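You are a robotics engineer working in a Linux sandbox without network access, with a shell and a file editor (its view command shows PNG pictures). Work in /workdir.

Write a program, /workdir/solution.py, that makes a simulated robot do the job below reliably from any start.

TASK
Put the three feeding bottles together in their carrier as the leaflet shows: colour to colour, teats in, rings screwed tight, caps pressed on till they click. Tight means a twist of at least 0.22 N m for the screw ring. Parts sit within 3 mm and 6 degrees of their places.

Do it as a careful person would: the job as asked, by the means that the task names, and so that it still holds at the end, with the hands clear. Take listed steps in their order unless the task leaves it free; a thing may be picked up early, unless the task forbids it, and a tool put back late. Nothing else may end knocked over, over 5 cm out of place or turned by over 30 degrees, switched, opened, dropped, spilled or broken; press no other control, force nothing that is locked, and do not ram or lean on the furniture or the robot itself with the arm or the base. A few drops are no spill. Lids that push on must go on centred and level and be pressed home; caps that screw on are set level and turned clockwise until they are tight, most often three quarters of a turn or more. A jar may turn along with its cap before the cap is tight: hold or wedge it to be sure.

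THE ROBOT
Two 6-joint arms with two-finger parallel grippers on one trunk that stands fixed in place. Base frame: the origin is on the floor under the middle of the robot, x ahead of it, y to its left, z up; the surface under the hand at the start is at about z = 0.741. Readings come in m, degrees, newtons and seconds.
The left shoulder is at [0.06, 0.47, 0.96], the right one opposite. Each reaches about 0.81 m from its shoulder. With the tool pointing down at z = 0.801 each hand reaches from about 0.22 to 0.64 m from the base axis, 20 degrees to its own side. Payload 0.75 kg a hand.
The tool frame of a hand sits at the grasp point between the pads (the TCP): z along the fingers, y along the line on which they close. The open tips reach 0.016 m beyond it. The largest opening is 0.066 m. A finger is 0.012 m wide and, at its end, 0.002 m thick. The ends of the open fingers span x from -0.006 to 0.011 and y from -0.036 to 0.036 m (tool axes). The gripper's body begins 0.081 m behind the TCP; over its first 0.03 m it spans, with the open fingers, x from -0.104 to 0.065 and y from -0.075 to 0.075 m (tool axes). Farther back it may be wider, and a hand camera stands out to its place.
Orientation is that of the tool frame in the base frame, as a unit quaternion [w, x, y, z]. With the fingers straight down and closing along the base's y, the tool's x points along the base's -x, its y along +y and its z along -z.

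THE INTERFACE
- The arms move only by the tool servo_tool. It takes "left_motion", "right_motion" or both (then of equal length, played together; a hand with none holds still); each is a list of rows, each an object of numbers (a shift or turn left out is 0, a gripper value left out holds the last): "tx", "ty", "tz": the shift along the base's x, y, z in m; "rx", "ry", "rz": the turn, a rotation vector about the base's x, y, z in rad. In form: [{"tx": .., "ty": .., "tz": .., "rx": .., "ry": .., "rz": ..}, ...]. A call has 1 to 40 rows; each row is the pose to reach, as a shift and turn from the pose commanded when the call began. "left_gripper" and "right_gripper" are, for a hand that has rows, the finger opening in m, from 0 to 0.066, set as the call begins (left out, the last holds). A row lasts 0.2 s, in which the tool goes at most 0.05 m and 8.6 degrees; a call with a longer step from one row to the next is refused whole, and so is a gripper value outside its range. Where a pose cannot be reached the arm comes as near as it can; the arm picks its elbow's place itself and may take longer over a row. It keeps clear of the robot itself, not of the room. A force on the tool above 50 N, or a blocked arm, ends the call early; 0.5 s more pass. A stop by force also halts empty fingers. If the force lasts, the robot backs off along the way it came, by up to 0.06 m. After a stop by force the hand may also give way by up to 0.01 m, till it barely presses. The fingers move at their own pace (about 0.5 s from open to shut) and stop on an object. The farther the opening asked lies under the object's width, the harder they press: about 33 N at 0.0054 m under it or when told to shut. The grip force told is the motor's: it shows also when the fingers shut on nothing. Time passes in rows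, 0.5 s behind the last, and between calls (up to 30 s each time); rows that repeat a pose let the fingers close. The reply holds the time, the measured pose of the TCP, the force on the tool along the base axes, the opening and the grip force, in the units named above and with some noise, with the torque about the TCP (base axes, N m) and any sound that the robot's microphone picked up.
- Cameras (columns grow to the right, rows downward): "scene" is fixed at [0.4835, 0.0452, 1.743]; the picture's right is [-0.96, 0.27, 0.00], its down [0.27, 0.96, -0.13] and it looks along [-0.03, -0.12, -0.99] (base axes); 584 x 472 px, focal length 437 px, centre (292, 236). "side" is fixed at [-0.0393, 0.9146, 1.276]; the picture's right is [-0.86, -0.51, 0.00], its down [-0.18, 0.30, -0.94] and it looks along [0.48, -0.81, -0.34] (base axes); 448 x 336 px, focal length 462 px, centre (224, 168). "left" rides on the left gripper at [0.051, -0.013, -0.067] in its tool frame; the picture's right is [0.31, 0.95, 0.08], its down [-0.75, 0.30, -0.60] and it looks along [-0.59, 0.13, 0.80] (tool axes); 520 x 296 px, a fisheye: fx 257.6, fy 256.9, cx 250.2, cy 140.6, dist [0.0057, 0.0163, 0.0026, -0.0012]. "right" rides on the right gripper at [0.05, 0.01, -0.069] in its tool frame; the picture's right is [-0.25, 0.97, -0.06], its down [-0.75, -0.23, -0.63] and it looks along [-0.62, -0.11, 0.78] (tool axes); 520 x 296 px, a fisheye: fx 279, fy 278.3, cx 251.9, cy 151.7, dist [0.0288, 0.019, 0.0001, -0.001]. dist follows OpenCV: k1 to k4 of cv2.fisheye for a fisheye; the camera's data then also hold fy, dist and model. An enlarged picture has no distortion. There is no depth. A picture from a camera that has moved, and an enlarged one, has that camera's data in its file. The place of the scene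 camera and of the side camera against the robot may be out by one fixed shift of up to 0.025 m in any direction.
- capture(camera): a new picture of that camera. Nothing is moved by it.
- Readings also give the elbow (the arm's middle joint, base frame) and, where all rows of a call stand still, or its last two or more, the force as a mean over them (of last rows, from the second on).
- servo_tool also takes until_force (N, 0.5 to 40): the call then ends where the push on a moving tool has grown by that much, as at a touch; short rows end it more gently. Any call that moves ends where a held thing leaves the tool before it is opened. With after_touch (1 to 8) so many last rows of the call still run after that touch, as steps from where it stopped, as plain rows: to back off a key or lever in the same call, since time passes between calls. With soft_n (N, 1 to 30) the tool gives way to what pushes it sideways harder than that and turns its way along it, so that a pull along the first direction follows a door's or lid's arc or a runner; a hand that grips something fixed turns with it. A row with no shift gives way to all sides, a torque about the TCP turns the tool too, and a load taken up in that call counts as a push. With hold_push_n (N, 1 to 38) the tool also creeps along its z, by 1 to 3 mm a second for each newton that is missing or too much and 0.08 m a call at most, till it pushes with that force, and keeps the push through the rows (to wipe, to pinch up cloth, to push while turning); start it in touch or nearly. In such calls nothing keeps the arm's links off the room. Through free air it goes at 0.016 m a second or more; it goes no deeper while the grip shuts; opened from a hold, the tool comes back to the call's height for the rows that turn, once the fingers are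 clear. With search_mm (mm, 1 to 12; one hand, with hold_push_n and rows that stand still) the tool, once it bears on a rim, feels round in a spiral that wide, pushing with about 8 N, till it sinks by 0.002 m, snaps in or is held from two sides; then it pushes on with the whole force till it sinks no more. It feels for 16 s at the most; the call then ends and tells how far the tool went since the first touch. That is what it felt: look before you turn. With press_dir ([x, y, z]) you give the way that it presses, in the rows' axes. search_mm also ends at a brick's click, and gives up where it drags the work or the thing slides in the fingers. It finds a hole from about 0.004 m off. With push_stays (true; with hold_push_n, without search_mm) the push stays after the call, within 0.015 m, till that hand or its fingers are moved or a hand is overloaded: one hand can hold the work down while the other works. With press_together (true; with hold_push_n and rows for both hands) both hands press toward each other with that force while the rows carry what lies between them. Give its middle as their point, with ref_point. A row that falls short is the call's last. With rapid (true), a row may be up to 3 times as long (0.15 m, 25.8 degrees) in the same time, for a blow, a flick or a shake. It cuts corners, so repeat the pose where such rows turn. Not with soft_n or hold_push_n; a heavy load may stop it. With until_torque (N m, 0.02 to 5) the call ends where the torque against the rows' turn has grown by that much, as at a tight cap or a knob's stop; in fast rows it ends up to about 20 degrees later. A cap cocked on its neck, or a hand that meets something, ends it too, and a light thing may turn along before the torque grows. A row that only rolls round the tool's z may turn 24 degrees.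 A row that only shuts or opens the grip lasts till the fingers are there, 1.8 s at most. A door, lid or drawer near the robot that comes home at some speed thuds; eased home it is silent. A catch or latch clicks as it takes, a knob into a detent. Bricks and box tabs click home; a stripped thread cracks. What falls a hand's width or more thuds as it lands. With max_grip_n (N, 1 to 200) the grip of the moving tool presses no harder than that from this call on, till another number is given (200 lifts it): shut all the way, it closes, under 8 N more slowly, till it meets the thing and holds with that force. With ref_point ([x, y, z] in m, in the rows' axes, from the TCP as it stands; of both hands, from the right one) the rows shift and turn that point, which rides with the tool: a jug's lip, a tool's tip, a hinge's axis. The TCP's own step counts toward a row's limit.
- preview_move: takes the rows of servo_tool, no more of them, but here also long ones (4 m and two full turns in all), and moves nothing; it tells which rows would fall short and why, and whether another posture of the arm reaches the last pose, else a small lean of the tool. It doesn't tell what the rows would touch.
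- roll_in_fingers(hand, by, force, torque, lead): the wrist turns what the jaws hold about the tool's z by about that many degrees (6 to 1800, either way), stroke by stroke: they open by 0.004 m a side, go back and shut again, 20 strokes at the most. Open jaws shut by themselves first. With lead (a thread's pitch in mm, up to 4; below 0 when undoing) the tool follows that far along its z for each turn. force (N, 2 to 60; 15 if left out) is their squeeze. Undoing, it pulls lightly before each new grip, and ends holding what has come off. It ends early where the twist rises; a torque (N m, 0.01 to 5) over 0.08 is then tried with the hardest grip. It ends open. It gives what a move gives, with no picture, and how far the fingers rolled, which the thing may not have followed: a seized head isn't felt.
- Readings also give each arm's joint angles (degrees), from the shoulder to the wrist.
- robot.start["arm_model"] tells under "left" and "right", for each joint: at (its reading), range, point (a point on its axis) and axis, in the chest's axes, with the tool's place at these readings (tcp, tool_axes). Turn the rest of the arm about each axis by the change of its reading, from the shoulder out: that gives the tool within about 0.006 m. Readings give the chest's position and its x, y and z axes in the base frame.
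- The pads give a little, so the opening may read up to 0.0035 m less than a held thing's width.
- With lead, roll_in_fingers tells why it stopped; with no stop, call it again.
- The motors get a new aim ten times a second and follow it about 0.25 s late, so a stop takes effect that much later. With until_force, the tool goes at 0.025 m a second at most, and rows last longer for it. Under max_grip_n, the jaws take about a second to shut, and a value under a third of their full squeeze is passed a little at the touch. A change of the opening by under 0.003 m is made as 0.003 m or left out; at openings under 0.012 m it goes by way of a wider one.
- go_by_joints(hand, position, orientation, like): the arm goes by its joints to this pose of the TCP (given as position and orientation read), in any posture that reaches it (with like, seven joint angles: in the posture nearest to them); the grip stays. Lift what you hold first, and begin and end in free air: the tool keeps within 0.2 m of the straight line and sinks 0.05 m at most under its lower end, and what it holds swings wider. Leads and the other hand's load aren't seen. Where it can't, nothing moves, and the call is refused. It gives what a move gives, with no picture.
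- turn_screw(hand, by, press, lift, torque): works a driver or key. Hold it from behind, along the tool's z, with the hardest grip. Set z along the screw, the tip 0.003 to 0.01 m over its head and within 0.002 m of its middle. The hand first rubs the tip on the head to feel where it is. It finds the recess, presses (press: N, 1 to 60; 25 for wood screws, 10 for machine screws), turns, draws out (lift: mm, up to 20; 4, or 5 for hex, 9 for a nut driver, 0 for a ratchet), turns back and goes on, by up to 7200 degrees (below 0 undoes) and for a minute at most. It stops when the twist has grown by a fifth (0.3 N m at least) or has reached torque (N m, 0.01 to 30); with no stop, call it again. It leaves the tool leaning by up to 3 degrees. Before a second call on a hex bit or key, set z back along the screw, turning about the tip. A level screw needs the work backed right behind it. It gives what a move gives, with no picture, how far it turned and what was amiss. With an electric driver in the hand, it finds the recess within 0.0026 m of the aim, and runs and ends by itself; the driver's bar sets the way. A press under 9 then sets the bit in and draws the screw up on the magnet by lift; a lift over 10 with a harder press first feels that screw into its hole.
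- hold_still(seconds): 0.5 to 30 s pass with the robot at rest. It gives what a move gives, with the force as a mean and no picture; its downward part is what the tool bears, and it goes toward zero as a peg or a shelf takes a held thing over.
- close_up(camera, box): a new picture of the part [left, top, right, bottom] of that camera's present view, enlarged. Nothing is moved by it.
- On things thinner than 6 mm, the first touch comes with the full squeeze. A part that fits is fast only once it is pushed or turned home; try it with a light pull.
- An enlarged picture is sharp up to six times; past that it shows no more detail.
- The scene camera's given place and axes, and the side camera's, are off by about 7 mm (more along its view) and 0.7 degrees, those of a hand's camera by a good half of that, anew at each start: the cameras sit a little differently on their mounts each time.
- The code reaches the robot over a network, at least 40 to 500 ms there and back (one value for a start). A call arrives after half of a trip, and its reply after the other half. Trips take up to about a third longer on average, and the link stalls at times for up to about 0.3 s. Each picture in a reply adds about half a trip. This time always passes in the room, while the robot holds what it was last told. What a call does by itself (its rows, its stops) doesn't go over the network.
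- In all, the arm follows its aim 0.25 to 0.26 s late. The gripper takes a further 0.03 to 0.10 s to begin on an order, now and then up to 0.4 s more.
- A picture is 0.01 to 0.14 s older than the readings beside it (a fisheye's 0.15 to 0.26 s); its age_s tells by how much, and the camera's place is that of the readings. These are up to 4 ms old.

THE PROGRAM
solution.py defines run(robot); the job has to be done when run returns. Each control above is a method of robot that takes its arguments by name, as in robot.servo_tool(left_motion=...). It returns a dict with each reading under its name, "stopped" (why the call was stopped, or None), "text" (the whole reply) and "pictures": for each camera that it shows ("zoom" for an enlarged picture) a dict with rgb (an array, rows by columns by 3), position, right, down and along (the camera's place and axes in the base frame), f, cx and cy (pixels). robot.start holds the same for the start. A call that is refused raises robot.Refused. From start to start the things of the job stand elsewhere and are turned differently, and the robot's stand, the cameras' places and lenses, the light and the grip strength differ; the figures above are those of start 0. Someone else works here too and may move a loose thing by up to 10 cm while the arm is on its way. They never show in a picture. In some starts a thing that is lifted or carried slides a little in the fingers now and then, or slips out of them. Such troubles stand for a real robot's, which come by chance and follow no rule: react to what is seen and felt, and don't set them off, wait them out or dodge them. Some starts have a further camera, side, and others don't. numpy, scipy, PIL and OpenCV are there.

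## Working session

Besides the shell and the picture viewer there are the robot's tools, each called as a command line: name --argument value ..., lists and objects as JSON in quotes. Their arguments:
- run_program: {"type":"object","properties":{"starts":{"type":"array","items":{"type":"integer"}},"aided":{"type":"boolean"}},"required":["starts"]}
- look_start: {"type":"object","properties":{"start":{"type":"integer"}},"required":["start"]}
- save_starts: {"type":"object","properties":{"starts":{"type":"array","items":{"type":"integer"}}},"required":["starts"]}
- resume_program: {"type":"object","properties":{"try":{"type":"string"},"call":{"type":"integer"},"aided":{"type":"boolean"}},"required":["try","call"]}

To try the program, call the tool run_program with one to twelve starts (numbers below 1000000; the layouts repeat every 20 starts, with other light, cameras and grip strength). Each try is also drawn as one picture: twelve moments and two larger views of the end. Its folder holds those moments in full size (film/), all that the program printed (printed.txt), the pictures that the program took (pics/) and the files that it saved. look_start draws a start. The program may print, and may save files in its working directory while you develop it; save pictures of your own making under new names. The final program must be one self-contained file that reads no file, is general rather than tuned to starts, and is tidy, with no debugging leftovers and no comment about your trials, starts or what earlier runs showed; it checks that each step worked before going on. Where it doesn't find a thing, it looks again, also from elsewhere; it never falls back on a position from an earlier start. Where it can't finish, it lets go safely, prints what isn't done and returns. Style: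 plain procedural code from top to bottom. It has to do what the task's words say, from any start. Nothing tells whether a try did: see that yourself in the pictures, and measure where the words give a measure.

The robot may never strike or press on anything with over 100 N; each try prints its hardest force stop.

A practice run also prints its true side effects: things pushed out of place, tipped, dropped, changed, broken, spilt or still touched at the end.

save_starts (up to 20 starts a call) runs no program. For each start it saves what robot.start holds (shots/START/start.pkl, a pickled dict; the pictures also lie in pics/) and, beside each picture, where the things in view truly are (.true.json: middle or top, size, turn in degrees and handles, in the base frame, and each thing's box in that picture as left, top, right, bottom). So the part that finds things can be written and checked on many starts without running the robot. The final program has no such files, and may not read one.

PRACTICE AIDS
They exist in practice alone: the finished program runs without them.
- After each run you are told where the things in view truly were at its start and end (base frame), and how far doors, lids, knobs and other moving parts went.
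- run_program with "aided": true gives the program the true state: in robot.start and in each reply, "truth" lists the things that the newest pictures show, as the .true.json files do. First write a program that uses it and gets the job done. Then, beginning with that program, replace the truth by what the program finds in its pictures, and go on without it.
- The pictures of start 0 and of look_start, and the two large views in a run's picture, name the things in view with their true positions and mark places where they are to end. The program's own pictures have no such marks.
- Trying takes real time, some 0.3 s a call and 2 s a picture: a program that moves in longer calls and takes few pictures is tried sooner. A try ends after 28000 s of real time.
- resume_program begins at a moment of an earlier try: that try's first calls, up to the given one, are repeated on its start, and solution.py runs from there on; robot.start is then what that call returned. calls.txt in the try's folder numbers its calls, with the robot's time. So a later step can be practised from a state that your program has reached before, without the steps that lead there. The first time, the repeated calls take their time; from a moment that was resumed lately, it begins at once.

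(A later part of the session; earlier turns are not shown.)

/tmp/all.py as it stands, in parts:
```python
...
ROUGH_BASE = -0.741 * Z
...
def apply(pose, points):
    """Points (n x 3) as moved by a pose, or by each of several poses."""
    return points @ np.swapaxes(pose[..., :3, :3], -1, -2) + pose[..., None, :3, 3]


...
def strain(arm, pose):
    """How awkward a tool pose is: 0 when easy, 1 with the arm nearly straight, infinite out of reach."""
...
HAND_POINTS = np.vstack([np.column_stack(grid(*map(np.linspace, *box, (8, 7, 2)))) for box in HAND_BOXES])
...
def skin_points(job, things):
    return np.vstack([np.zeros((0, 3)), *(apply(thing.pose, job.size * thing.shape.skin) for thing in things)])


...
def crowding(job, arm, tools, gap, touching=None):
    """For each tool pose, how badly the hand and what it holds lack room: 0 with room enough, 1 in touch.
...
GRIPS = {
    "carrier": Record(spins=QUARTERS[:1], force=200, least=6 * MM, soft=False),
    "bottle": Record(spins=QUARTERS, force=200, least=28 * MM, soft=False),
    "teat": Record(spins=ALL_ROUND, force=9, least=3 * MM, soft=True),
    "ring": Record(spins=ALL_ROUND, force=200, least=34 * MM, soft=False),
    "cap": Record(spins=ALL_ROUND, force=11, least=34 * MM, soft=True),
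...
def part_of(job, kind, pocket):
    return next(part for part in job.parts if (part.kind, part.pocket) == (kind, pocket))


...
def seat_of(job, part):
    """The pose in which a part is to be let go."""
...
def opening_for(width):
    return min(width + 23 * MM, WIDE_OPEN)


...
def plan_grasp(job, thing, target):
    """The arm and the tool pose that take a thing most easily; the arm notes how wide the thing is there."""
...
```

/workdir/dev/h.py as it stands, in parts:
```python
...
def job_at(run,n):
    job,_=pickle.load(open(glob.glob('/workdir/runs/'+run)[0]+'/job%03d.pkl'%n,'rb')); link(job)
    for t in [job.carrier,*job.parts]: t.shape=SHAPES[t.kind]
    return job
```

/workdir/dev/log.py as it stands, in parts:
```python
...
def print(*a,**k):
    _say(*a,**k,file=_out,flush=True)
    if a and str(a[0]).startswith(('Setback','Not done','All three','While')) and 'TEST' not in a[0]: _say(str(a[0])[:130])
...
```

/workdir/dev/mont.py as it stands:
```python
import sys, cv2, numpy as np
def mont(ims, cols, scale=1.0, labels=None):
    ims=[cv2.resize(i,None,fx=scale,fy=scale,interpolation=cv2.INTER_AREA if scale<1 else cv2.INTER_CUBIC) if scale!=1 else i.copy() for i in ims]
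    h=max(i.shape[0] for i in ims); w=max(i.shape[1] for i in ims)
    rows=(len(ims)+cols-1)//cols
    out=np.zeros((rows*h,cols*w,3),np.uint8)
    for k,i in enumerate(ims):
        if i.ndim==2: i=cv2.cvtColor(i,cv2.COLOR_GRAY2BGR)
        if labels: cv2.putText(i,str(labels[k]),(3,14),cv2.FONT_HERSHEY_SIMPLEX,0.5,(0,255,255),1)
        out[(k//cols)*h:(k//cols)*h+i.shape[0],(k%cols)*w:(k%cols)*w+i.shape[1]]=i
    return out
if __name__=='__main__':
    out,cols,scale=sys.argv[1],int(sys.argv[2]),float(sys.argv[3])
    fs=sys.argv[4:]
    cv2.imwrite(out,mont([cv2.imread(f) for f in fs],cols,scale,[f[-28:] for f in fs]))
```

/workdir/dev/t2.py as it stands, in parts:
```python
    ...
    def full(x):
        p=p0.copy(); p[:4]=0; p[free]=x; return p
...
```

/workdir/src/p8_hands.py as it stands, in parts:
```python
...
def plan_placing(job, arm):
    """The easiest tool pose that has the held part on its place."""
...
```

```bash
cd /workdir && cat src/p8_hands.py
```

```text
# ---------------------------------------------------------------- picking and placing

CREEP = 7 * MM
TOUCH, FIRM_TOUCH = 3.5, 10
# Heights in mm over its place from which a part is lowered, at which it is looked at once more, and when it is down.
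ENTRIES = {"bottle": (62, 38, 6), "teat": (40, 16, 4), "ring": (52, 16, 3.5), "cap": (44, 16, 2.8)}
# Between which of its heights, in mm, a part has to be held to be put on.
HOLD_HEIGHTS = {"bottle": (45, 78), "teat": (22, 48), "ring": (0, 25), "cap": (3, 30)}


def descend(job, arm, goal):
    """Lowers the tool in short steps, each of which also works off most of the sideways miss that the joints'
    friction leaves, for as long as the tool follows. Returns how far above the goal it ends."""
    way = (tool_now(job, arm) - goal)[2, 3]
    if way > 22 * MM or arm.lagging[1] <= 0:
        go(job, arm, [raised(goal, min(10 * MM, 0.6 * way))], CREEP)
    ordered = (tool_now(job, arm) - goal)[2, 3]
    for _ in range(15):
        miss = ((tool_now(job, arm) - goal) @ (arm.hold if arm.held else shift(PAD)))[:3, 3]
        note_step_down(job, arm, miss)  #D
        push = job.reading[arm.side + "_wrist_force"][2]
        if push < TOUCH:
            ordered = max(ordered, miss[2] - 3 * MM)
        drop = min(5 * MM, miss[2], ordered + 3 * MM, ordered + 7 * MM - miss[2])
        if drop < 1 * MM or push > FIRM_TOUCH:
            break
        ordered -= drop
        if servo(job, arm, [np.r_[np.clip(-0.7 * miss[:2], -1.5 * MM, 1.5 * MM), -drop, 0, 0, 0]])["stopped"]:
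            raise Setback(f"the {arm.side} arm was stopped: {job.reading['stopped']}")
    print()  #D
    return miss[2]


def sink(job, arm, goal, enough):
    """Lowers the held part, and circles and twists it where it catches on a rim; tells whether it got low enough."""
    phases = np.linspace(0, 4 * np.pi, 17)[1:]
    circles = np.minimum(2 * np.sin(phases / 4), 1)[:, None] * turn(Z, phases)[:, :3, 0]
    left = descend(job, arm, goal)
    for size in (2, 4):
        if left > enough:
            tool, pivot = tool_now(job, arm), shift(arm.held.pose[:3, 3])
            twists = pivot @ turn(Z, size * DEG * np.sin(1.5 * phases)) @ inv(pivot)
            servo(job, arm, steps_from(tool, shift(size * MM * circles) @ twists @ tool))
            left = (tool_now(job, arm) - goal)[2, 3]
            print('      wriggled %.1f -> %.1f' % ((tool - goal)[2, 3] * 1000, left * 1000))  #D
    return left <= enough


def close_on(job, arm, thing, width):
    grip = GRIPS[thing.kind]
    set_gap(job, arm, 0, grip.force)
    print('      gap %.1f force %.0f' % (gap_now(job, arm) * 1000, job.reading[arm.side + '_grip_force']))  #D
    if not grip.least < gap_now(job, arm) < width + 5 * MM:
        thing.tumbled = bool(thing.pocket) and not thing.aboard
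        raise Setback(f"the fingers shut to {gap_now(job, arm) / MM:.0f} mm at the {name_of(thing)}")


def settle_attitude(job, part):
    """Looks from three sides at a part that may have tumbled, and keeps the attitude that fits the views best."""
    middle, views = middle_of(job, part), list(sidelong_looks(job, part))
    poses = resting(job, part, any_attitude(part.kind))
    offsets = (middle - apply(poses, job.size * part.shape.height / 2 * Z[None])[:, 0]) * [1, 1, 0]
    poses = [part.pose, *shift(offsets + floor_at(job, middle[None]) * Z) @ poses]
    for keep in (8, 1):
        fits = []
        for part.pose in poses:
            supports = [refit(job, view, [part], shift(middle_of(job, part)), [3, 3, 4, 9, 9, 9]) for view in views]
            fits.append(Record(support=sum(supports), pose=part.pose))
        poses = [best.pose for best in sorted(fits, key=lambda best: -best.support)[:keep]]
    print('      attitudes', sorted([(round(float(p.support) / 3, 2), round(lean(p.pose) / DEG), round(bearing(p.pose[:3, 2]) / DEG)) for p in fits])[::-1][:6])  #D
    part.pose, part.tumbled = poses[0], False


def look_at_loose(job, view, thing):
    if thing.aboard or lean(thing.pose) > 0.1 * DEG:
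        doubts = [3, 3, 1, 3, 3, 5], [8, 8, 8, 3, 3, 3], [6, 6, 5, 15, 15, 15]
    else:
        doubts = [3, 3, 0, 0, 0, 5 * thing.shape.angular], [6, 6, 0, 0, 0, 10 * thing.shape.angular]
    support = refit(job, view, [thing], shift(middle_of(job, thing)), *doubts)
    if support < LEAST_SUPPORT[thing.kind] or skin_points(job, [thing])[:, 2].min() < -5 * MM:
        job.false_finds = job.false_finds[-2:] + [copy_of(thing, thing.pose)]
        thing.aboard, thing.tumbled = False, thing is not job.carrier
        raise Setback(f"the {name_of(thing)} isn't where it was")


def drawn_back(job, tool, thing):
    """The tool pose from which the fingers go round a thing, and to which they leave it."""
    depth = PAD[2] - apply(inv(tool), skin_points(job, [thing]))[:, 2].min()
    return tool @ shift(-np.clip(depth + 0.02, 0.04, 0.06) * Z)


def aim_at(job, arm, thing, tool):
    """Looks at a thing, and moves the tool pose that is to grip it by as much as the thing is seen to be off."""
    hold = inv(tool) @ thing.pose
    look_at_loose(job, hand_view(job, arm), thing)
    if not thing.shape.angular:
        thing.pose = thing.pose @ turn(Z, bearing((inv(thing.pose) @ tool @ hold)[:3, 0]))
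    return thing.pose @ inv(hold)


def come_near(job, arm, thing, tool):
    """Opens the hand and takes it to a good viewpoint near a grasp; returns the grasp as the look corrects it."""
    opening = opening_for(arm.width)
    travel(job, arm, viewpoint(job, arm, drawn_back(job, tool, thing) @ shift(0.02 * Z), thing, opening), opening)
    return aim_at(job, arm, thing, tool)


def close_in(job, arm, thing, tool):
    """Looks once more at a thing, brings the fingers round it and grips it."""
    hold = inv(tool) @ thing.pose
    go(job, arm, [drawn_back(job, tool, thing)], 2 * CREEP)
    if sight_share(job, arm, tool_now(job, arm)[None], thing, gap_now(job, arm))[0] > 0.4:
        tool = aim_at(job, arm, thing, tool)
    go(job, arm, [tool @ shift(-0.022 * Z)], 2 * CREEP)
    move(job, arm, [tool], CREEP, until_force=20)
    note_move(job, arm, tool)  #D
    if norm((tool_now(job, arm) - tool)[:3, 3]) > 7 * MM:
        raise Setback(f"the {arm.side} hand stopped short of the {name_of(thing)}")
    close_on(job, arm, thing, arm.width)
    arm.held, arm.hold = thing, inv(tool_now(job, arm)) @ thing.pose
    arm.hold[1, 3] = hold[1, 3]


def take_hold(job, thing, target):
    """Grips a thing, if possible in such a way that it can be brought to the target; returns the arm that holds it."""
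    if thing.tumbled:
        settle_attitude(job, thing)
    arm, tool = plan_grasp(job, thing, target)
    make_way_for(job, arm)
    close_in(job, arm, thing, come_near(job, arm, thing, tool))
    return arm


def draw_out(job, arm):
    """Draws the held part out slantwise while the stand overhangs it; with a firm grip, as it may be jammed there."""
    tool, outward = tool_now(job, arm), np.sign(arm.shoulder) * [1, 1, 0]
    for way in np.arange(8, 27, 2) * MM:
        if distance_to_thing(job, stand_under(job, arm), skin_points(job, [arm.held]) + 0.03 * Z).min() < 2 * MM:
            set_gap(job, arm, 0)
            go(job, arm, [shift(way * outward) @ tool], CREEP / 2)
            note_move(job, arm, tool)  #D


def pick_up(job, part):
    arm = take_hold(job, part, seat_of(job, part))
    rise = ENTRIES[part.kind][0] * MM if part.aboard else 0.03
    part.aboard, part.turned, part.twists, job.sounds = False, 0.0, [0.0], ""
    draw_out(job, arm)
    go(job, arm, [raised(tool_now(job, arm), rise)], 2 * CREEP)
    return arm


def release(job, arm):
    relax(job, arm)
    thing, arm.held = arm.held, None
    set_gap(job, arm, opening_for(arm.width))
    go(job, arm, [drawn_back(job, tool_now(job, arm), thing)], 2 * CREEP)


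def fit_hold(job, view):
    """Fits how the held thing sits in the fingers, which squeeze it if it is soft; tells whether the view shows it."""
    arm = view.arm
    tool, thing = tool_now(job, arm), arm.held
    squeeze, bulge = (min(view.gap / arm.width + 0.04, 1), [3, 5]) if GRIPS[thing.kind].soft else (1, [])
    between_pads = tool @ shift(PAD) @ turn(Y, np.arctan2(arm.hold[0, 2], arm.hold[2, 2]))
    gripped = inv(between_pads) @ tool @ arm.hold
    thing.pose = between_pads @ np.diag([1, squeeze, 1, 1]) @ gripped
    doubts = [1, 0.7, 1, 1, 2, 0.5, *bulge], [4, 0.7, 5, 1, 4, 0.5, *bulge], [6, 1, 8, 4, 20, 8, *bulge]
    seen = refit(job, view, [thing], between_pads, *doubts) > LEAST_SUPPORT[thing.kind]
    if seen:
        arm.hold = inv(tool) @ unstretched(thing.pose @ inv(gripped)) @ gripped
    thing.pose = tool @ arm.hold
    return seen


def look_at_hold(job, arm):
    """Checks how the held thing sits, and returns the view. What can't be made out twice running is set down."""
    view, thing = hand_view(job, arm), arm.held
    if view.gap < GRIPS[thing.kind].least:
        raise Setback(f"the {name_of(thing)} has left the fingers")
    if not fit_hold(job, view):
        if thing.tumbled:
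            set_down(job, arm)
        thing.tumbled = True
        raise Setback(f"the {name_of(thing)} doesn't sit in the fingers as it should")
    thing.tumbled = False
    return view


def look_at_seat(job, view, part):
    """Fits the carrier, and then what stands in the part's pocket, as far as the view shows them."""
    if shows(job, view, job.carrier) and align_carrier(job, view) < FAIR_SUPPORT:
        raise Setback("the carrier isn't where it was")
    stack = [other for other in cargo(job) if other.pocket == part.pocket]
    if any(shows(job, view, other) for other in stack):
        refit(job, view, stack, stack[0].pose, [1.3, 1.3, 0.7, 0.4, 0.4, 0])
        for line in outlines(job, view, stack[-1:], 80):
            find_edges(job, view, line, 4)
            print('      top %.2f share %.2f' % (line.support, line.share))  #D
            if line.share > 0.5 and line.support < 0.7 * FAIR_SUPPORT:
                line.thing.done = False
                raise Setback(f"the {name_of(line.thing)} isn't where it was")


def plan_placing(job, arm):
    """The easiest tool pose that has the held part on its place."""
    part, grip = arm.held, GRIPS[arm.held.kind]
    tools = seat_of(job, part) @ grip.spins @ inv(arm.hold)
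    plan = best_of(job, arm, tools, np.minimum(strain(arm, raised(tools, 0.05)), 2), opening_for(arm.width),
                   [job.carrier, *stack_under(job, part)])
    print('   place cost %.2f' % plan.cost, (joints_for(arm, plan.tool) / DEG).round())  #D
    return plan


def set_down(job, arm):
    """Sets the held part down on a free spot of the table."""
    part, target = arm.held, plan_rest(job, arm)
    print('   set down at', (target[:3, 3] * 1000).round(), 'lean %.0f' % (lean(target) / DEG))  #D
    make_way_for(job, arm)
    travel(job, arm, raised(target, 0.04) @ inv(arm.hold))
    descend(job, arm, raised(target, -2 * MM) @ inv(arm.hold))
    release(job, arm)
    part.pose, part.tumbled = shift((part.pose - target)[:3, 3] * [1, 1, 0]) @ target, bool(lean(target) > DEG)


def hand_over(job, giver):
    """Turns a ring or cap the right way up by passing it to the other hand."""
    part, taker = giver.held, other_arm(job, giver)
    giving, taking = plan_handover(job, giver)
    hold, taker.width = inv(taking) @ giving @ giver.hold, giver.width
    make_way_for(job, giver)
    travel(job, giver, giving)
    things = job.things
    job.things = things + fingers(job, tool_now(job, giver), gap_now(job, giver))
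    close_in(job, taker, part, come_near(job, taker, part, part.pose @ inv(hold)))
    job.things = things
    release(job, giver)
    park(job, giver)


def is_held_right(job, arm):
    """Whether the hand, as it holds a part, can put it on its place without the fingers being in the way."""
    lowest, highest = HOLD_HEIGHTS[arm.held.kind]
    return (lowest < (inv(arm.hold) @ shift(PAD))[2, 3] / job.size / MM < highest
            and not too_steep(arm.held, np.pi - lean(arm.hold)) and plan_placing(job, arm).cost < 5)


def fetch(job, part):
    """Gets a part into a hand such that it can be put on; that may take a handover, or setting it down."""
    for arm in job.arms:
        if arm.held not in (None, part):
            set_down(job, arm)
    for _ in range(5):
        arm = next((arm for arm in job.arms if arm.held), None) or pick_up(job, part)
        look_at_hold(job, arm)
        if is_held_right(job, arm):
            return arm
        if part.kind in ("ring", "cap") and lean(arm.hold) < 135 * DEG and other_arm(job, arm).mounted:
            hand_over(job, arm)
        else:
            set_down(job, arm)
    raise Setback(f"the {name_of(part)} can't be gripped the right way")


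def lower_to_seat(job, arm, part):
    """Lowers the held part, guided by a look from afar and one from close by; tells whether it came right down."""
    entry, near, down = np.array(ENTRIES[part.kind]) * MM
    under = [job.carrier, *stack_under(job, part)]
    spin = inv(seat_of(job, part)) @ plan_placing(job, arm).tool @ arm.hold

    def over(height):
        return raised(seat_of(job, part), height) @ spin @ inv(arm.hold)

    travel(job, arm, viewpoint(job, arm, over(entry - 0.03), under[-1], gap_now(job, arm)))
    look_at_seat(job, look_at_hold(job, arm), part)
    travel(job, arm, over(entry))
    if descend(job, arm, over(near)) > 6 * MM:
        raise Setback(f"the {name_of(part)} meets something above its place")
    look_at_seat(job, look_at_hold(job, arm), part)
    if part.kind != "bottle" or sink(job, arm, over(near / 2), 3 * MM):
        sink(job, arm, over(-1 * MM), down)
    lowest = tool_now(job, arm)[2, 3]
    relax(job, arm)
    fit_hold(job, hand_view(job, arm))
    miss = inv(seat_of(job, part)) @ raised(part.pose, min(lowest - tool_now(job, arm)[2, 3], 0))
    print('      down', (miss[:3, 3] * 1000).round(1), 'lean %.1f' % (lean(miss) / DEG))  #D
    if clicked(job) or miss[2, 3] < down and lean(miss) < 6 * DEG:
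        return True
    go(job, arm, [raised(tool_now(job, arm), entry - miss[2, 3])], CREEP)
    return False


def put_on(job, arm, part):
    """Sets the held part into its pocket or on its bottle."""
    make_way_for(job, arm)
    if not lower_to_seat(job, arm, part):
        set_down(job, arm)
        raise Setback(f"the {name_of(part)} doesn't go down to its place")
    release(job, arm)
    part.aboard, part.pose = True, seat_of(job, part)


def sits_right(job, arm, part):
    """Looks whether a part that is aboard sits centred, far enough down and level; a cap's dome shows no lean."""
    make_way_for(job, arm)
    tool = tool_now(job, arm)
    top = point_of(job, part, part.shape.height)
    if norm(tool[:3, 3] - top) > 0.08:
        tool = upright_over(arm, top, 0)
    travel(job, arm, viewpoint(job, arm, shift(top - tool[:3, 3]) @ tool @ shift(-PAD), part, WIDE_OPEN), WIDE_OPEN)
    view = hand_view(job, arm)
    if shows(job, view, job.carrier) and align_carrier(job, view) < 0.7 * FAIR_SUPPORT:
        raise Setback("the carrier isn't where it was")
    if refit(job, view, [part], shift(middle_of(job, part)),
             [2, 2, 2, 3, 3, 2], [3, 3, 3, 8, 8, 3], [5, 5, 5, 15, 15, 5]) < LEAST_SUPPORT[part.kind]:
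        part.aboard, part.tumbled = False, True
        raise Setback(f"the {name_of(part)} isn't on its place")
    miss = shift(-job.size * part.shape.height / 2 * Z) @ inv(seat_of(job, part)) @ shift(middle_of(job, part))
    print('      miss', (miss[:3, 3] * 1000).round(1), 'lean %.1f' % (lean(part.pose) / DEG))  #D
    return norm(miss[:2, 3]) < 3 * MM and miss[2, 3] < 3 * MM and (part.kind == "cap" or lean(part.pose) < 6 * DEG)


def bring_carrier_near(job):
    """Slides the carrier to where the hands can work on all three pockets. It is too heavy to lift."""
    way = slide_way(job)
    arm = take_hold(job, job.carrier, way[-1])
    for stretch in np.split(way, 3):
        go(job, arm, stretch @ inv(arm.hold), 2 * CREEP)
        note_move(job, arm, stretch[-1] @ inv(arm.hold), true_of(job, job.carrier))  #D
    release(job, arm)


# ---------------------------------------------------------------- screwing and pressing

ROLL_LIMIT = 166 * DEG
LEAST_TURN = 270 * DEG
# Twists as the wrist reads them, which is about 0.04 N m more than the ring gets.
SNUG_TWIST, SURE_TWIST, TIGHT_TWIST = 0.16, 0.3, 0.38


def upright_over(arm, point, roll):
    """The tool straight down, with its fingertips round a point and its last joint at this roll."""
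    tool = shift(point + PAD[2] * Z) @ turn(Y, np.pi)
    return tool @ turn(Z, roll - joints_for(arm, tool)[5])


def upright_arm(job, part):
    """The arm that comes straight down on a part most easily; one that is there already is preferred."""
    top = point_of(job, part, 0.06)
    return min(ready_arms(job),
               key=lambda arm: reach_cost(arm, top, [0]) + 0.5 * norm(tool_now(job, arm)[:3, 3] - top))


def bear_down(job, arm, axis, push, by=0.0):
    """Pushes down along a vertical axis while turning clockwise by an angle; returns how far the hand has turned."""
    roll = joints_now(job, arm)[5]
    by = min(by, ROLL_LIMIT - roll)
    height = tool_now(job, arm)[2, 3] - PAD[2] - THREAD_PITCH * by / (360 * DEG)
    go(job, arm, [upright_over(arm, np.r_[axis[:2], height], roll + by)], push=push)
    note_move(job, arm, upright_over(arm, axis, joints_now(job, arm)[5]), 'push %d roll %.0f' % (push, joints_now(job, arm)[5] / DEG))  #D
    return joints_now(job, arm)[5] - roll


def is_tight(ring):
    """Whether the last two readings of the twist are well beyond what is asked, or many of them surely so."""
    return sum(ring.twists[-2:]) > 2 * TIGHT_TWIST or sum(ring.twists[-8:]) > 8 * SURE_TWIST


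def overrun(job, arm):
    """How much farther than intended the tool's command has run ahead of it; only changes of this mean anything."""
    return arm.ordered - forward(arm, joints_now(job, arm) + arm.lead)[:3, 3]


def turn_ring(job, arm, ring, axis):
    """One stroke with the gripped ring. As the twist grows the steps shorten, and the hand bears down harder
    so that the carrier doesn't turn along. Sideways the hand gives way, so as not to tip the carrier."""
    gap, unstrained = gap_now(job, arm), overrun(job, arm)
    while joints_now(job, arm)[5] < ROLL_LIMIT - 5 * DEG and not is_tight(ring):
        snug = sum(twist > SNUG_TWIST for twist in ring.twists[-5:])
        step = 3 if snug else 10 if ring.turned > LEAST_TURN else 30
        ring.turned += bear_down(job, arm, axis - 0.4 * (overrun(job, arm) - unstrained), 7 + 3 * snug, step * DEG)
        ring.twists.append(job.reading[arm.side + "_torque"][2])
        ring.pose = place_of(job, ring)
        if norm(tool_now(job, arm)[:3, 3] - PAD[2] * Z - axis) > 7 * MM or gap_now(job, arm) < gap - 2.5 * MM:
            break


def screw_tight(job, ring):
    """Screws a ring down, stroke by stroke, until the twist shows that it is tight."""
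    arm = upright_arm(job, ring)
    make_way_for(job, arm)
    travel(job, arm, upright_over(arm, point_of(job, ring, 0.055), -ROLL_LIMIT), WIDE_OPEN)
    for _ in range(6):
        look_at_seat(job, hand_view(job, arm), ring)
        axis = point_of(job, ring, 8 * MM)
        if descend(job, arm, upright_over(arm, axis, -ROLL_LIMIT)) > 4 * MM:
            raise Setback(f"the fingers don't get down round the {name_of(ring)}")
        close_on(job, arm, ring, 2 * job.size * ring.shape.radius)
        turn_ring(job, arm, ring, axis)
        relax(job, arm)
        set_gap(job, arm, WIDE_OPEN)
        print('      turned %.0f' % (ring.turned / DEG), true_of(job, ring))  #D
        if is_tight(ring):
            break
        go(job, arm, [upright_over(arm, axis + 10 * MM * Z, -ROLL_LIMIT)])
    go(job, arm, [raised(tool_now(job, arm), 0.045)], 2 * CREEP)
    if not is_tight(ring):
        ring.turned = 0.0
        raise Setback(f"the {name_of(ring)} turns without getting tight")
    if ring.turned < LEAST_TURN:
        ring.twists = [0.0]
        raise Setback(f"the {name_of(ring)} sticks after only {ring.turned / DEG:.0f} degrees")


def press_home(job, cap):
    """Presses on a cap's top with the fingertips, harder and harder, until it clicks."""
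    arm = upright_arm(job, cap)
    make_way_for(job, arm)
    roll = joints_now(job, arm)[5]
    travel(job, arm, upright_over(arm, point_of(job, cap, cap.shape.height + 0.025), roll), WIDE_OPEN)
    look_at_seat(job, hand_view(job, arm), cap)
    axis = point_of(job, cap, cap.shape.height) - PAD[0] * tool_now(job, arm)[:3, 0]
    set_gap(job, arm, 0.013)
    descend(job, arm, upright_over(arm, axis + 2 * MM * Z, roll))
    for push in range(6, 42, 5):
        bear_down(job, arm, axis, push)
        if clicked(job):
            break
    relax(job, arm)
    go(job, arm, [raised(tool_now(job, arm), 0.02)], 2 * CREEP)
    if not clicked(job) or not sits_right(job, arm, cap):
        raise Setback(f"the {name_of(cap)} hasn't clicked home")


def clicked(job):
    return "snap" in job.sounds or "click" in job.sounds
```

```bash
cd /workdir && cat src/p7_find.py; grep -n -E "grasp|place cost|set down at|Setback|^==|step" runs/053_start438/out.txt | cut -c1-160 | head -50
```

```text
# ---------------------------------------------------------------- finding everything

TRAY_CORNERS = np.column_stack(grid([-0.088, 0.088], [-0.065, 0.065], TRAY_FLOOR))
PARKINGS = np.array([55, 88, 0, 50]) * DEG
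# Looks over the table with a hand: share of the way from the parts to the carrier, tilt out and aside, roll, range.
OVERLOOKS = ((0.3, 0, 0, 0, 0.22), (0.6, 0, 0, -100, 0.22), (0.6, -15, 20, -30, 0.22), (0.3, 30, 0, 0, 0.22),
             (0.3, 15, -20, 40, 0.24), (0.6, 0, 0, 110, 0.22), (0.6, 30, 20, -20, 0.28), (0.3, 0, -20, -60, 0.3))
CARRIER_LOOKS = ((1, 0, 0, 0, 0.22), (1, 20, -15, -70, 0.24), (1, 0, 0, -150, 0.22), (1, -10, 20, 60, 0.24),
                 (1, 0, 0, 130, 0.28))


def park(job, arm, angle=PARKINGS[0]):
    """Draws the hand back to beside its shoulder."""
    inward = turn(Z, -np.sign(arm.shoulder[1]) * angle)
    pose = shift(ROUGH_BASE + arm.shoulder) @ inward @ shift([0.17, 0, 0.03]) @ turn(Y, np.pi)
    if norm((tool_now(job, arm) - pose)[:3, 3]) > 0.05:
        travel(job, arm, pose, WIDE_OPEN)


def make_way_for(job, arm):
    park(job, other_arm(job, arm))


def view_around(job, arm, aim):
    """A view of the hand's camera, with the cells round the aim that it shows."""
    view = hand_view(job, arm)
    cells = CELLS[(norm(CELLS - aim, axis=-1) < 0.25) & ~job.table.leaflet]
    view.cells = cells[in_picture(view, pixels(view, cells))]
    return view


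def overlooks(job, arm, things, looks):
    """Views of the hand's camera from all sides over these things and the carrier."""
    make_way_for(job, arm)
    halves = np.array_split([thing.pose[:3, 3] * [1, 1, 0] for thing in things], min(2, len(things)))
    for number, (share, tilt, aside, roll, distance) in enumerate(looks):
        aim = (1 - share) * halves[number * len(halves) // len(looks)].mean(0) + share * job.carrier.pose[:3, 3]
        attitude = (turn(Z, bearing(aim - arm.shoulder)) @ turn(X, aside * DEG) @ turn(Y, np.pi - tilt * DEG)
                    @ turn(Z, roll * DEG))
        ahead = apply(arm.mount, np.outer(np.arange(distance, 1, 0.01), [0, -0.25, 1]))
        tools = shift(aim + 0.02 * Z) @ attitude @ shift(-ahead)
        travel(job, arm, within_reach(arm, tools[np.argmax(tools[:, 2, 3] > 0.17)]), WIDE_OPEN)
        yield view_around(job, arm, aim)


def sidelong_looks(job, thing):
    """Views of the nearest hand's camera from three sides of a thing."""
    arm, middle = nearest_arm(ready_arms(job), thing), middle_of(job, thing)
    make_way_for(job, arm)
    for roll in (-110, 0, 110):
        anchor = within_reach(arm, upright_over(arm, middle + 0.03 * Z, roll * DEG))
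        travel(job, arm, viewpoint(job, arm, anchor, thing, WIDE_OPEN), WIDE_OPEN)
        yield view_around(job, arm, middle)


def looks_around(job):
    """Sets of views to search in: the scene camera's with the arms parked one way or another, then the hands',
    first into the trays' hidden corners and then over the table."""
    for angle in PARKINGS:
        for arm in job.arms:
            park(job, arm, angle)
        look_from_above(job)
        if len(job.trays) == 2 or angle == PARKINGS[-1]:
            yield enlarged_views(job)
    for tray in job.trays * bool(ready_arms(job) and not any(arm.held for arm in job.arms)):
        corners = apply(tray.pose, job.size * TRAY_CORNERS)
        for corner in corners[behind_stand(job, corners)]:
            yield from ([view] for view in sidelong_looks(job, make_thing("cap", "white", shift(corner))))
    for arm in job.arms:
        known = [thing for thing in missing(job) if thing.pose is not None] or job.things
        if arm.mounted and not arm.held:
            yield from ([view] for view in overlooks(job, arm, known, OVERLOOKS))


def guess_size(job, views):
    """A first measure of how large the things are, against their shapes."""
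    for kind, doubt in (("ring", 0.05), ("carrier", 0.02)):
        found = search(job, views, make_thing(kind, "white", None), len(missing(job, kind)), doubt)
        job.size *= np.mean([probe.larger for probe in found] or [1])


def cargo(job):
    return [part for part in job.parts if part.aboard]


def align_carrier(job, view):
    """Fits the carrier together with the parts aboard, each taken to be on its place; returns their support."""
    for part in cargo(job):
        part.pose = place_of(job, part)
    return refit(job, view, [job.carrier, *cargo(job)], job.carrier.pose,
                 [4, 4, 0, 0, 0, 2], [15, 15, 0, 0, 0, 10])


def carrier_guesses(job, views):
    """Poses in which the carrier may stand: where it was, and then where a search finds it."""
    if job.carrier.pose is not None:
        yield job.carrier.pose
    for probe in search(job, views, job.carrier, 1, 0.012, FAIR_SUPPORT):
        yield probe.pose


def find_carrier(job, views):
    """Adds the carrier and the parts aboard to the job's things, if the views show them."""
    for job.carrier.pose in carrier_guesses(job, views):
        if align_carrier(job, best_view(views, job.carrier)) > SURE_SUPPORT:
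            job.things += [job.carrier, *cargo(job)]
            return


def survey(job):
    """Finds anew everything that isn't in a hand; returns the views that it took."""
    if resumed(job): return  #D
    seen = []
    for views in looks_around(job):
        if not seen:
            job.things = [arm.held for arm in job.arms if arm.held]
        if not (seen or job.calibrations):
            guess_size(job, views)
        seen += views
        if missing(job, "carrier"):
            find_carrier(job, views)
        find_unmoved(job, views)
        for kind in ("ring", "teat", "bottle", "cap"):
            if missing(job, kind):
                find_missing(job, views, missing(job, kind))
        print(' missing', [(t.kind, t.colour) for t in missing(job)])  #D
        if not missing(job):
            break
    if missing(job, "carrier"):
        raise Setback("the carrier is nowhere to be seen")
    for part in missing(job):
        part.tumbled = bool(job.calibrations)
    if len(job.calibrations) < 2 and not cargo(job):
        job.leaflet = leaflet_points(job)
    return seen


def calibrate(job, views, looks):
    """Measures where the scene camera and each arm that has work to do truly stand, from a survey's views and from
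    looks with the hands. The views of earlier calibrations count too, with the things where they stood then."""
    for view in views:
        view.flow = camera_flow(job, view, np.eye(4))
        note_sightings(job, view, 3)
    adjust(job, job.views + views)
    for arm in job.arms:
        own = parts_near(job, arm)
        hand_views = list(overlooks(job, arm, own, looks)) if own else []
        if own and not arm.mounted:
            mount_camera(job, arm, hand_views)
        for view in hand_views:
            if register(job, view):
                views.append(view)
                adjust(job, job.views + views)
        if 2 * sum(view.arm is arm for view in views) < len(hand_views):
            raise Setback(f"the {arm.side} hand's pictures don't match the scene camera's")
    for reach in (3, 2):
        for view in views:
            note_sightings(job, view, reach)
        adjust(job, job.views + views)
    landmarks = {id(thing): copy_of(thing, thing.pose) for thing in job.things}
    for view in views:
        view.rgb = view.lab = None
        for line in view.sightings:
            line.thing = landmarks[id(line.thing)]
    job.views += views
    job.calibrations.append(looks)
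    note_calibration(job)  #D
10:==== carrier call 44 t 109
12:   grasp left cost 0.39 tilt 16 strain 0.01 crowd 0.00 site 23 hold 16 [-36.  49.  68.  10.  45. -24.]
25:==== pink bottle call 86 t 207
26:   grasp left cost 0.01 tilt 0 strain 0.00 crowd 0.00 site 59 hold 0 [-15.  32.  91.   3.  55. -19.]
32:   place cost 0.01 [-62.  29.  96.   3.  53.  -3.]
33:   place cost 0.01 [-62.  29.  96.   3.  53.  -3.]
46:==== blue bottle call 120 t 255
47:   grasp left cost 0.02 tilt 8 strain 0.00 crowd 0.00 site 59 hold 8 [-10.  38.  80.   4.  52.  -6.]
53:   place cost 0.16 [-62.  37.  81.   3.  52.  -3.]
54:   place cost 0.16 [-62.  37.  81.   3.  52.  -3.]
66:==== green bottle call 153 t 297
67:   grasp left cost 0.21 tilt 23 strain 0.00 crowd 0.00 site 59 hold 23 [-26.  13. 128.  39.  23. -70.]
73:   place cost 6.24 [-62.  44.  71.   4.  40.  -4.]
74:   set down at [400. 520.   0.] lean 0
76:   grasp left cost 0.18 tilt 23 strain 0.00 crowd 0.00 site 59 hold 23 [ -2.  10. 135.  45.  23. -83.]
82:   place cost 7.85 [-62.  44.  71.   4.  40.  -3.]
83:   set down at [400. 520.   0.] lean 0
85:   grasp left cost 0.18 tilt 23 strain 0.00 crowd 0.00 site 59 hold 23 [ -2.  10. 135.  45.  23. -83.]
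91:   place cost 7.45 [-62.  44.  71.   4.  41.  -3.]
92:   set down at [400. 520.   0.] lean 0
94:   grasp left cost 0.18 tilt 23 strain 0.00 crowd 0.00 site 59 hold 23 [ -2.  10. 135.  45.  23. -83.]
100:   place cost 8.64 [-62.  44.  71.   4.  40.  -4.]
101:   set down at [400. 520.   0.] lean 0
103:   grasp left cost 0.17 tilt 23 strain 0.00 crowd 0.00 site 59 hold 23 [ -2.  10. 134.  44.  23. -82.]
109:   place cost 8.61 [-62.  44.  71.   4.  41.  -3.]
110:   set down at [400. 520.   0.] lean 0
112:Setback: the green bottle can't be gripped the right way
116:==== green bottle call 244 t 418
117:   grasp left cost 0.50 tilt 23 strain 0.00 crowd 0.00 site 59 hold 23 [  -2.   25.  109.   20.   62. -146.]
125:   place cost 8.31 [-62.  44.  70.   5.  41.  -5.]
126:   set down at [400. 520.   0.] lean 0
128:   grasp left cost 0.45 tilt 16 strain 0.00 crowd 0.00 site 59 hold 16 [   1.   21.  114.   17.   55. -142.]
135:   place cost 2.82 [-62.  49.  60.   4.  53.  -3.]
136:   place cost 2.82 [-62.  49.  60.   4.  53.  -3.]
146:==== pink teat call 295 t 491
147:   grasp left cost 0.06 tilt 8 strain 0.02 crowd 0.00 site 33 hold 8 [-17.  47.  68.   3.  55.  -1.]
153:   place cost 0.00 [-62.  18.  99.   3.  52.  -3.]
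154:   place cost 0.00 [-62.  18.  99.   3.  52.  -3.]
169:==== blue teat call 323 t 529
170:   grasp left cost 0.03 tilt 8 strain 0.00 crowd 0.00 site 33 hold 8 [-26.  38.  87.   5.  46. -12.]
176:   place cost 0.01 [-62.  32.  75.   4.  62.  -3.]
177:   place cost 0.01 [-62.  32.  75.   4.  62.  -3.]
190:==== green teat call 351 t 564
191:   grasp left cost 0.26 tilt 29 strain 0.00 crowd 0.00 site 33 hold 29 [-26.  48.  72.  -3.  87. -10.]
197:   place cost 0.08 [ -59.   35.   76.   -7.   40. -159.]
198:   place cost 0.08 [ -59.   35.   76.   -7.   40. -159.]
211:==== pink ring call 381 t 602
212:   grasp right cost 1.57 tilt 16 strain 0.00 crowd 0.19 site 9 hold 16 [ 41.  39.  90. -12.  37.  40.]
218:   place cost 0.41 [69. 44. 59. -0. 62.  8.]
219:   place cost 0.41 [69. 44. 59. -0. 62.  8.]
```

```bash
cd /workdir && cat dev/h.py; ls runs/053_start438 | head -50; cat dev/g1.py
```

```text
import sys,pickle,glob,time,os
sys.path.insert(0,'/workdir/dev')
from mont import mont
_src=''.join(open(f).read() for f in sorted(glob.glob('/workdir/src/p*.py'))); open('/tmp/all.py','w').write(_src)
exec(compile(_src,'/tmp/all.py','exec'))
np.set_printoptions(precision=2,suppress=True,linewidth=220)
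KIND={'bottle carrier':'carrier','feeding bottle':'bottle','bottle teat':'teat','screw ring':'ring','teat cap':'cap'}
def load(name):
    d=glob.glob('/workdir/runs/'+name)[0]
    if os.path.exists(d+'/log.pkl'): return pickle.load(open(d+'/log.pkl','rb'))
    f=open(d+'/log.pk','rb'); L=[]
    while f.peek(1): L.append(pickle.load(f))
    return L
def shots(L):
    """(index, camera, picture, last reading)"""
    last=L[0][2]
    for i,(n,kw,r) in enumerate(L):
        if n in('capture','close_up'):
            (cam,pic),=r['pictures'].items(); yield i,cam,pic,last
        elif 'left_position' in r: last=r
def dots(view,sets,k=2,im=None):
    if im is None: im=cv2.resize((view.rgb[...,::-1]).astype(np.uint8),None,fx=k,fy=k,interpolation=cv2.INTER_CUBIC)
    for P,col in sets:
        for p in P:
            if abs(p).max()<3000: cv2.circle(im,tuple(int(x) for x in np.round(((p+.5)*k-.5)*16)),18,col,-1,cv2.LINE_AA,4)
    return im
def fake_job(L):
    S=list(shots(L)); z=iter([s for s in S if s[1]=='zoom'])
    robot=Record(capture=lambda camera:{'pictures':{'scene':S[0][2]}},close_up=lambda camera,box:{'pictures':{'zoom':next(z)[2]}})
    job=Record(size=1.0,errors=np.zeros(36),scene_errors=np.zeros(6),robot=robot,things=[],chance=np.random.default_rng(0),reading=L[0][2],arms=[make_arm(L[0][2],h) for h in('left','right')])
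    link(job); return job
def link(job): job.arms[0].errors,job.arms[1].errors,job.scene_errors=np.split(job.errors,[15,30])
def fake_survey(job):
    whole,views=scene_views(job); busy=CELLS[job.table.busy]
    d=np.array([norm((pixels(v,busy)-v.extent/2)/v.extent,axis=1) for v in views]).argmin(0)
    for k,v in enumerate(views): v.cells=busy[d==k]
    for k in('ring','carrier','teat','bottle','cap'):
        f=search(job,views,[make_thing(k,c,None) for c in dict(teat=['yellow']*3,carrier=['white']).get(k,COLOURS)],STANDING[k],dict(ring=.05,carrier=.02).get(k,.012))
        if k in('ring','carrier'): job.size*=np.mean([p.larger for p in f])
    return whole,views
BGR=dict(brown=(0,255,255),pink=(255,0,255),blue=(255,0,0),green=(0,160,0),yellow=(0,0,255),white=(0,0,0))
def overlay(job,v,k=1.5,things=None): return dots(v,[(pixels(v,job.size*l.points,l.thing.pose),BGR[l.thing.colour]) for l in outlines(job,v,things or job.things,50)],k)
STARTS=(100,101,102,103,104,105,106,107,108,109,110,16)
def note_fit(*a): pass
def note_move(*a): pass
def true_of(*a): return ''
def job_at(run,n):
    job,_=pickle.load(open(glob.glob('/workdir/runs/'+run)[0]+'/job%03d.pkl'%n,'rb')); link(job)
    for t in [job.carrier,*job.parts]: t.shape=SHAPES[t.kind]
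    return job
calls.txt
f005.jpg
f044.jpg
f046.jpg
f048.jpg
f063.jpg
f089.jpg
f091.jpg
f096.jpg
f098.jpg
f104.jpg
f115.jpg
f120.jpg
f122.jpg
f124.jpg
f129.jpg
f131.jpg
f136.jpg
f148.jpg
f153.jpg
f155.jpg
f157.jpg
f162.jpg
f171.jpg
f173.jpg
f178.jpg
f187.jpg
f189.jpg
f194.jpg
f203.jpg
f205.jpg
f210.jpg
f220.jpg
f222.jpg
f227.jpg
f244.jpg
f247.jpg
f249.jpg
f254.jpg
f263.jpg
f265.jpg
f270.jpg
f272.jpg
f278.jpg
f290.jpg
f295.jpg
f297.jpg
f299.jpg
f304.jpg
f306.jpg
exec(open('/workdir/dev/h.py').read())
import sys
job=job_at(sys.argv[1],int(sys.argv[2]))
ring=part_of(job,'ring',sys.argv[3]); print(ring.pose[:3,3],job.size)
L=job.leaflet; d=norm(L-ring.pose[:3,3],axis=1); print(len(L),(L[np.argsort(d)[:5]]*1000).round())
im=np.full((600,1200,3),255,np.uint8)
def P(p,c,r=1):
    for q in p:
        cv2.circle(im,(int(300-q[1]*600),int(600-q[0]*600)),r,c,-1)
        cv2.circle(im,(int(600+(q[0]-.2)*700),int(550-q[2]*700)),r,c,-1)
P(L,(0,0,255),2); P(skin_points(job,job.trays),(0,120,120)); P(skin_points(job,job.things),(0,160,0))
for arm in job.arms:
    P([arm.shoulder+ROUGH_BASE],(0,0,0),5)
    for pl in grasps(job,arm,ring,seat_of(job,ring)):
        print(arm.side,'cost %.2f'%pl.cost,'tilt %.0f'%(180-lean(pl.tool)/DEG),'strain %.2f'%strain(arm,pl.tool),(joints_for(arm,pl.tool)/DEG).round(), 'dist %.3f'%norm((ring.pose[:3,3]-arm.shoulder)[:2]))
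        if pl.cost<1000: P(apply(pl.tool,HAND_POINTS),(255,0,0))
    print([ (round(t/DEG),round(float(reach_cost(arm,ring.pose[:3,3]+.008*Z,[t])-t*t),2)) for t in TILTS[:10]])
cv2.imwrite('/workdir/v/a.png',im)
```

```bash
cd /workdir && ls runs/053_start438 | grep pkl; cat > dev/g2.py <<'E'
exec(open('/workdir/dev/h.py').read())
job=job_at('053_start438',153)
part=part_of(job,'bottle','green')
arm,tool=plan_grasp(job,part,seat_of(job,part))
arm.held,arm.hold=part,inv(tool)@part.pose
tools=seat_of(job,part)@GRIPS['bottle'].spins@inv(arm.hold)
print(strain(arm,tools),crowding(job,arm,tools,opening_for(arm.width),[job.carrier]))
L=job.leaflet; job.leaflet=np.zeros((0,3))
print(crowding(job,arm,tools,opening_for(arm.width),[job.carrier]))
job.leaflet=L
im=np.full((600,1200,3),255,np.uint8)
def P(p,c,r=1):
    for q in p:
        cv2.circle(im,(int(300-q[1]*600),int(600-q[0]*600)),r,c,-1)
        cv2.circle(im,(int(600+(q[0]-.2)*700),int(550-q[2]*700)),r,c,-1)
P(L,(0,0,255),2); P(skin_points(job,job.trays),(0,120,120)); P(skin_points(job,job.things),(0,160,0))
pl=plan_placing(job,arm)
P(apply(pl.tool,HAND_POINTS),(255,0,0))
for a in job.arms: P([a.shoulder+ROUGH_BASE],(0,0,0),5)
cv2.imwrite('/workdir/v/a.png',im)
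E
python3 dev/g2.py
```

```text
job044.pkl
job086.pkl
job120.pkl
job153.pkl
job235.pkl
job244.pkl
job295.pkl
job323.pkl
job351.pkl
job381.pkl
job512.pkl
job646.pkl
job776.pkl
job822.pkl
job865.pkl
   grasp left cost 0.21 tilt 23 strain 0.00 crowd 0.00 site 59 hold 23 [-26.  13. 128.  39.  23. -70.]
[ 0. inf inf inf] [1.71 0.26 0.   0.3 ]
[1.71 0.26 0.   0.3 ]
   place cost 6.85 [-62.  44.  71.   5.  40.  -4.]
```

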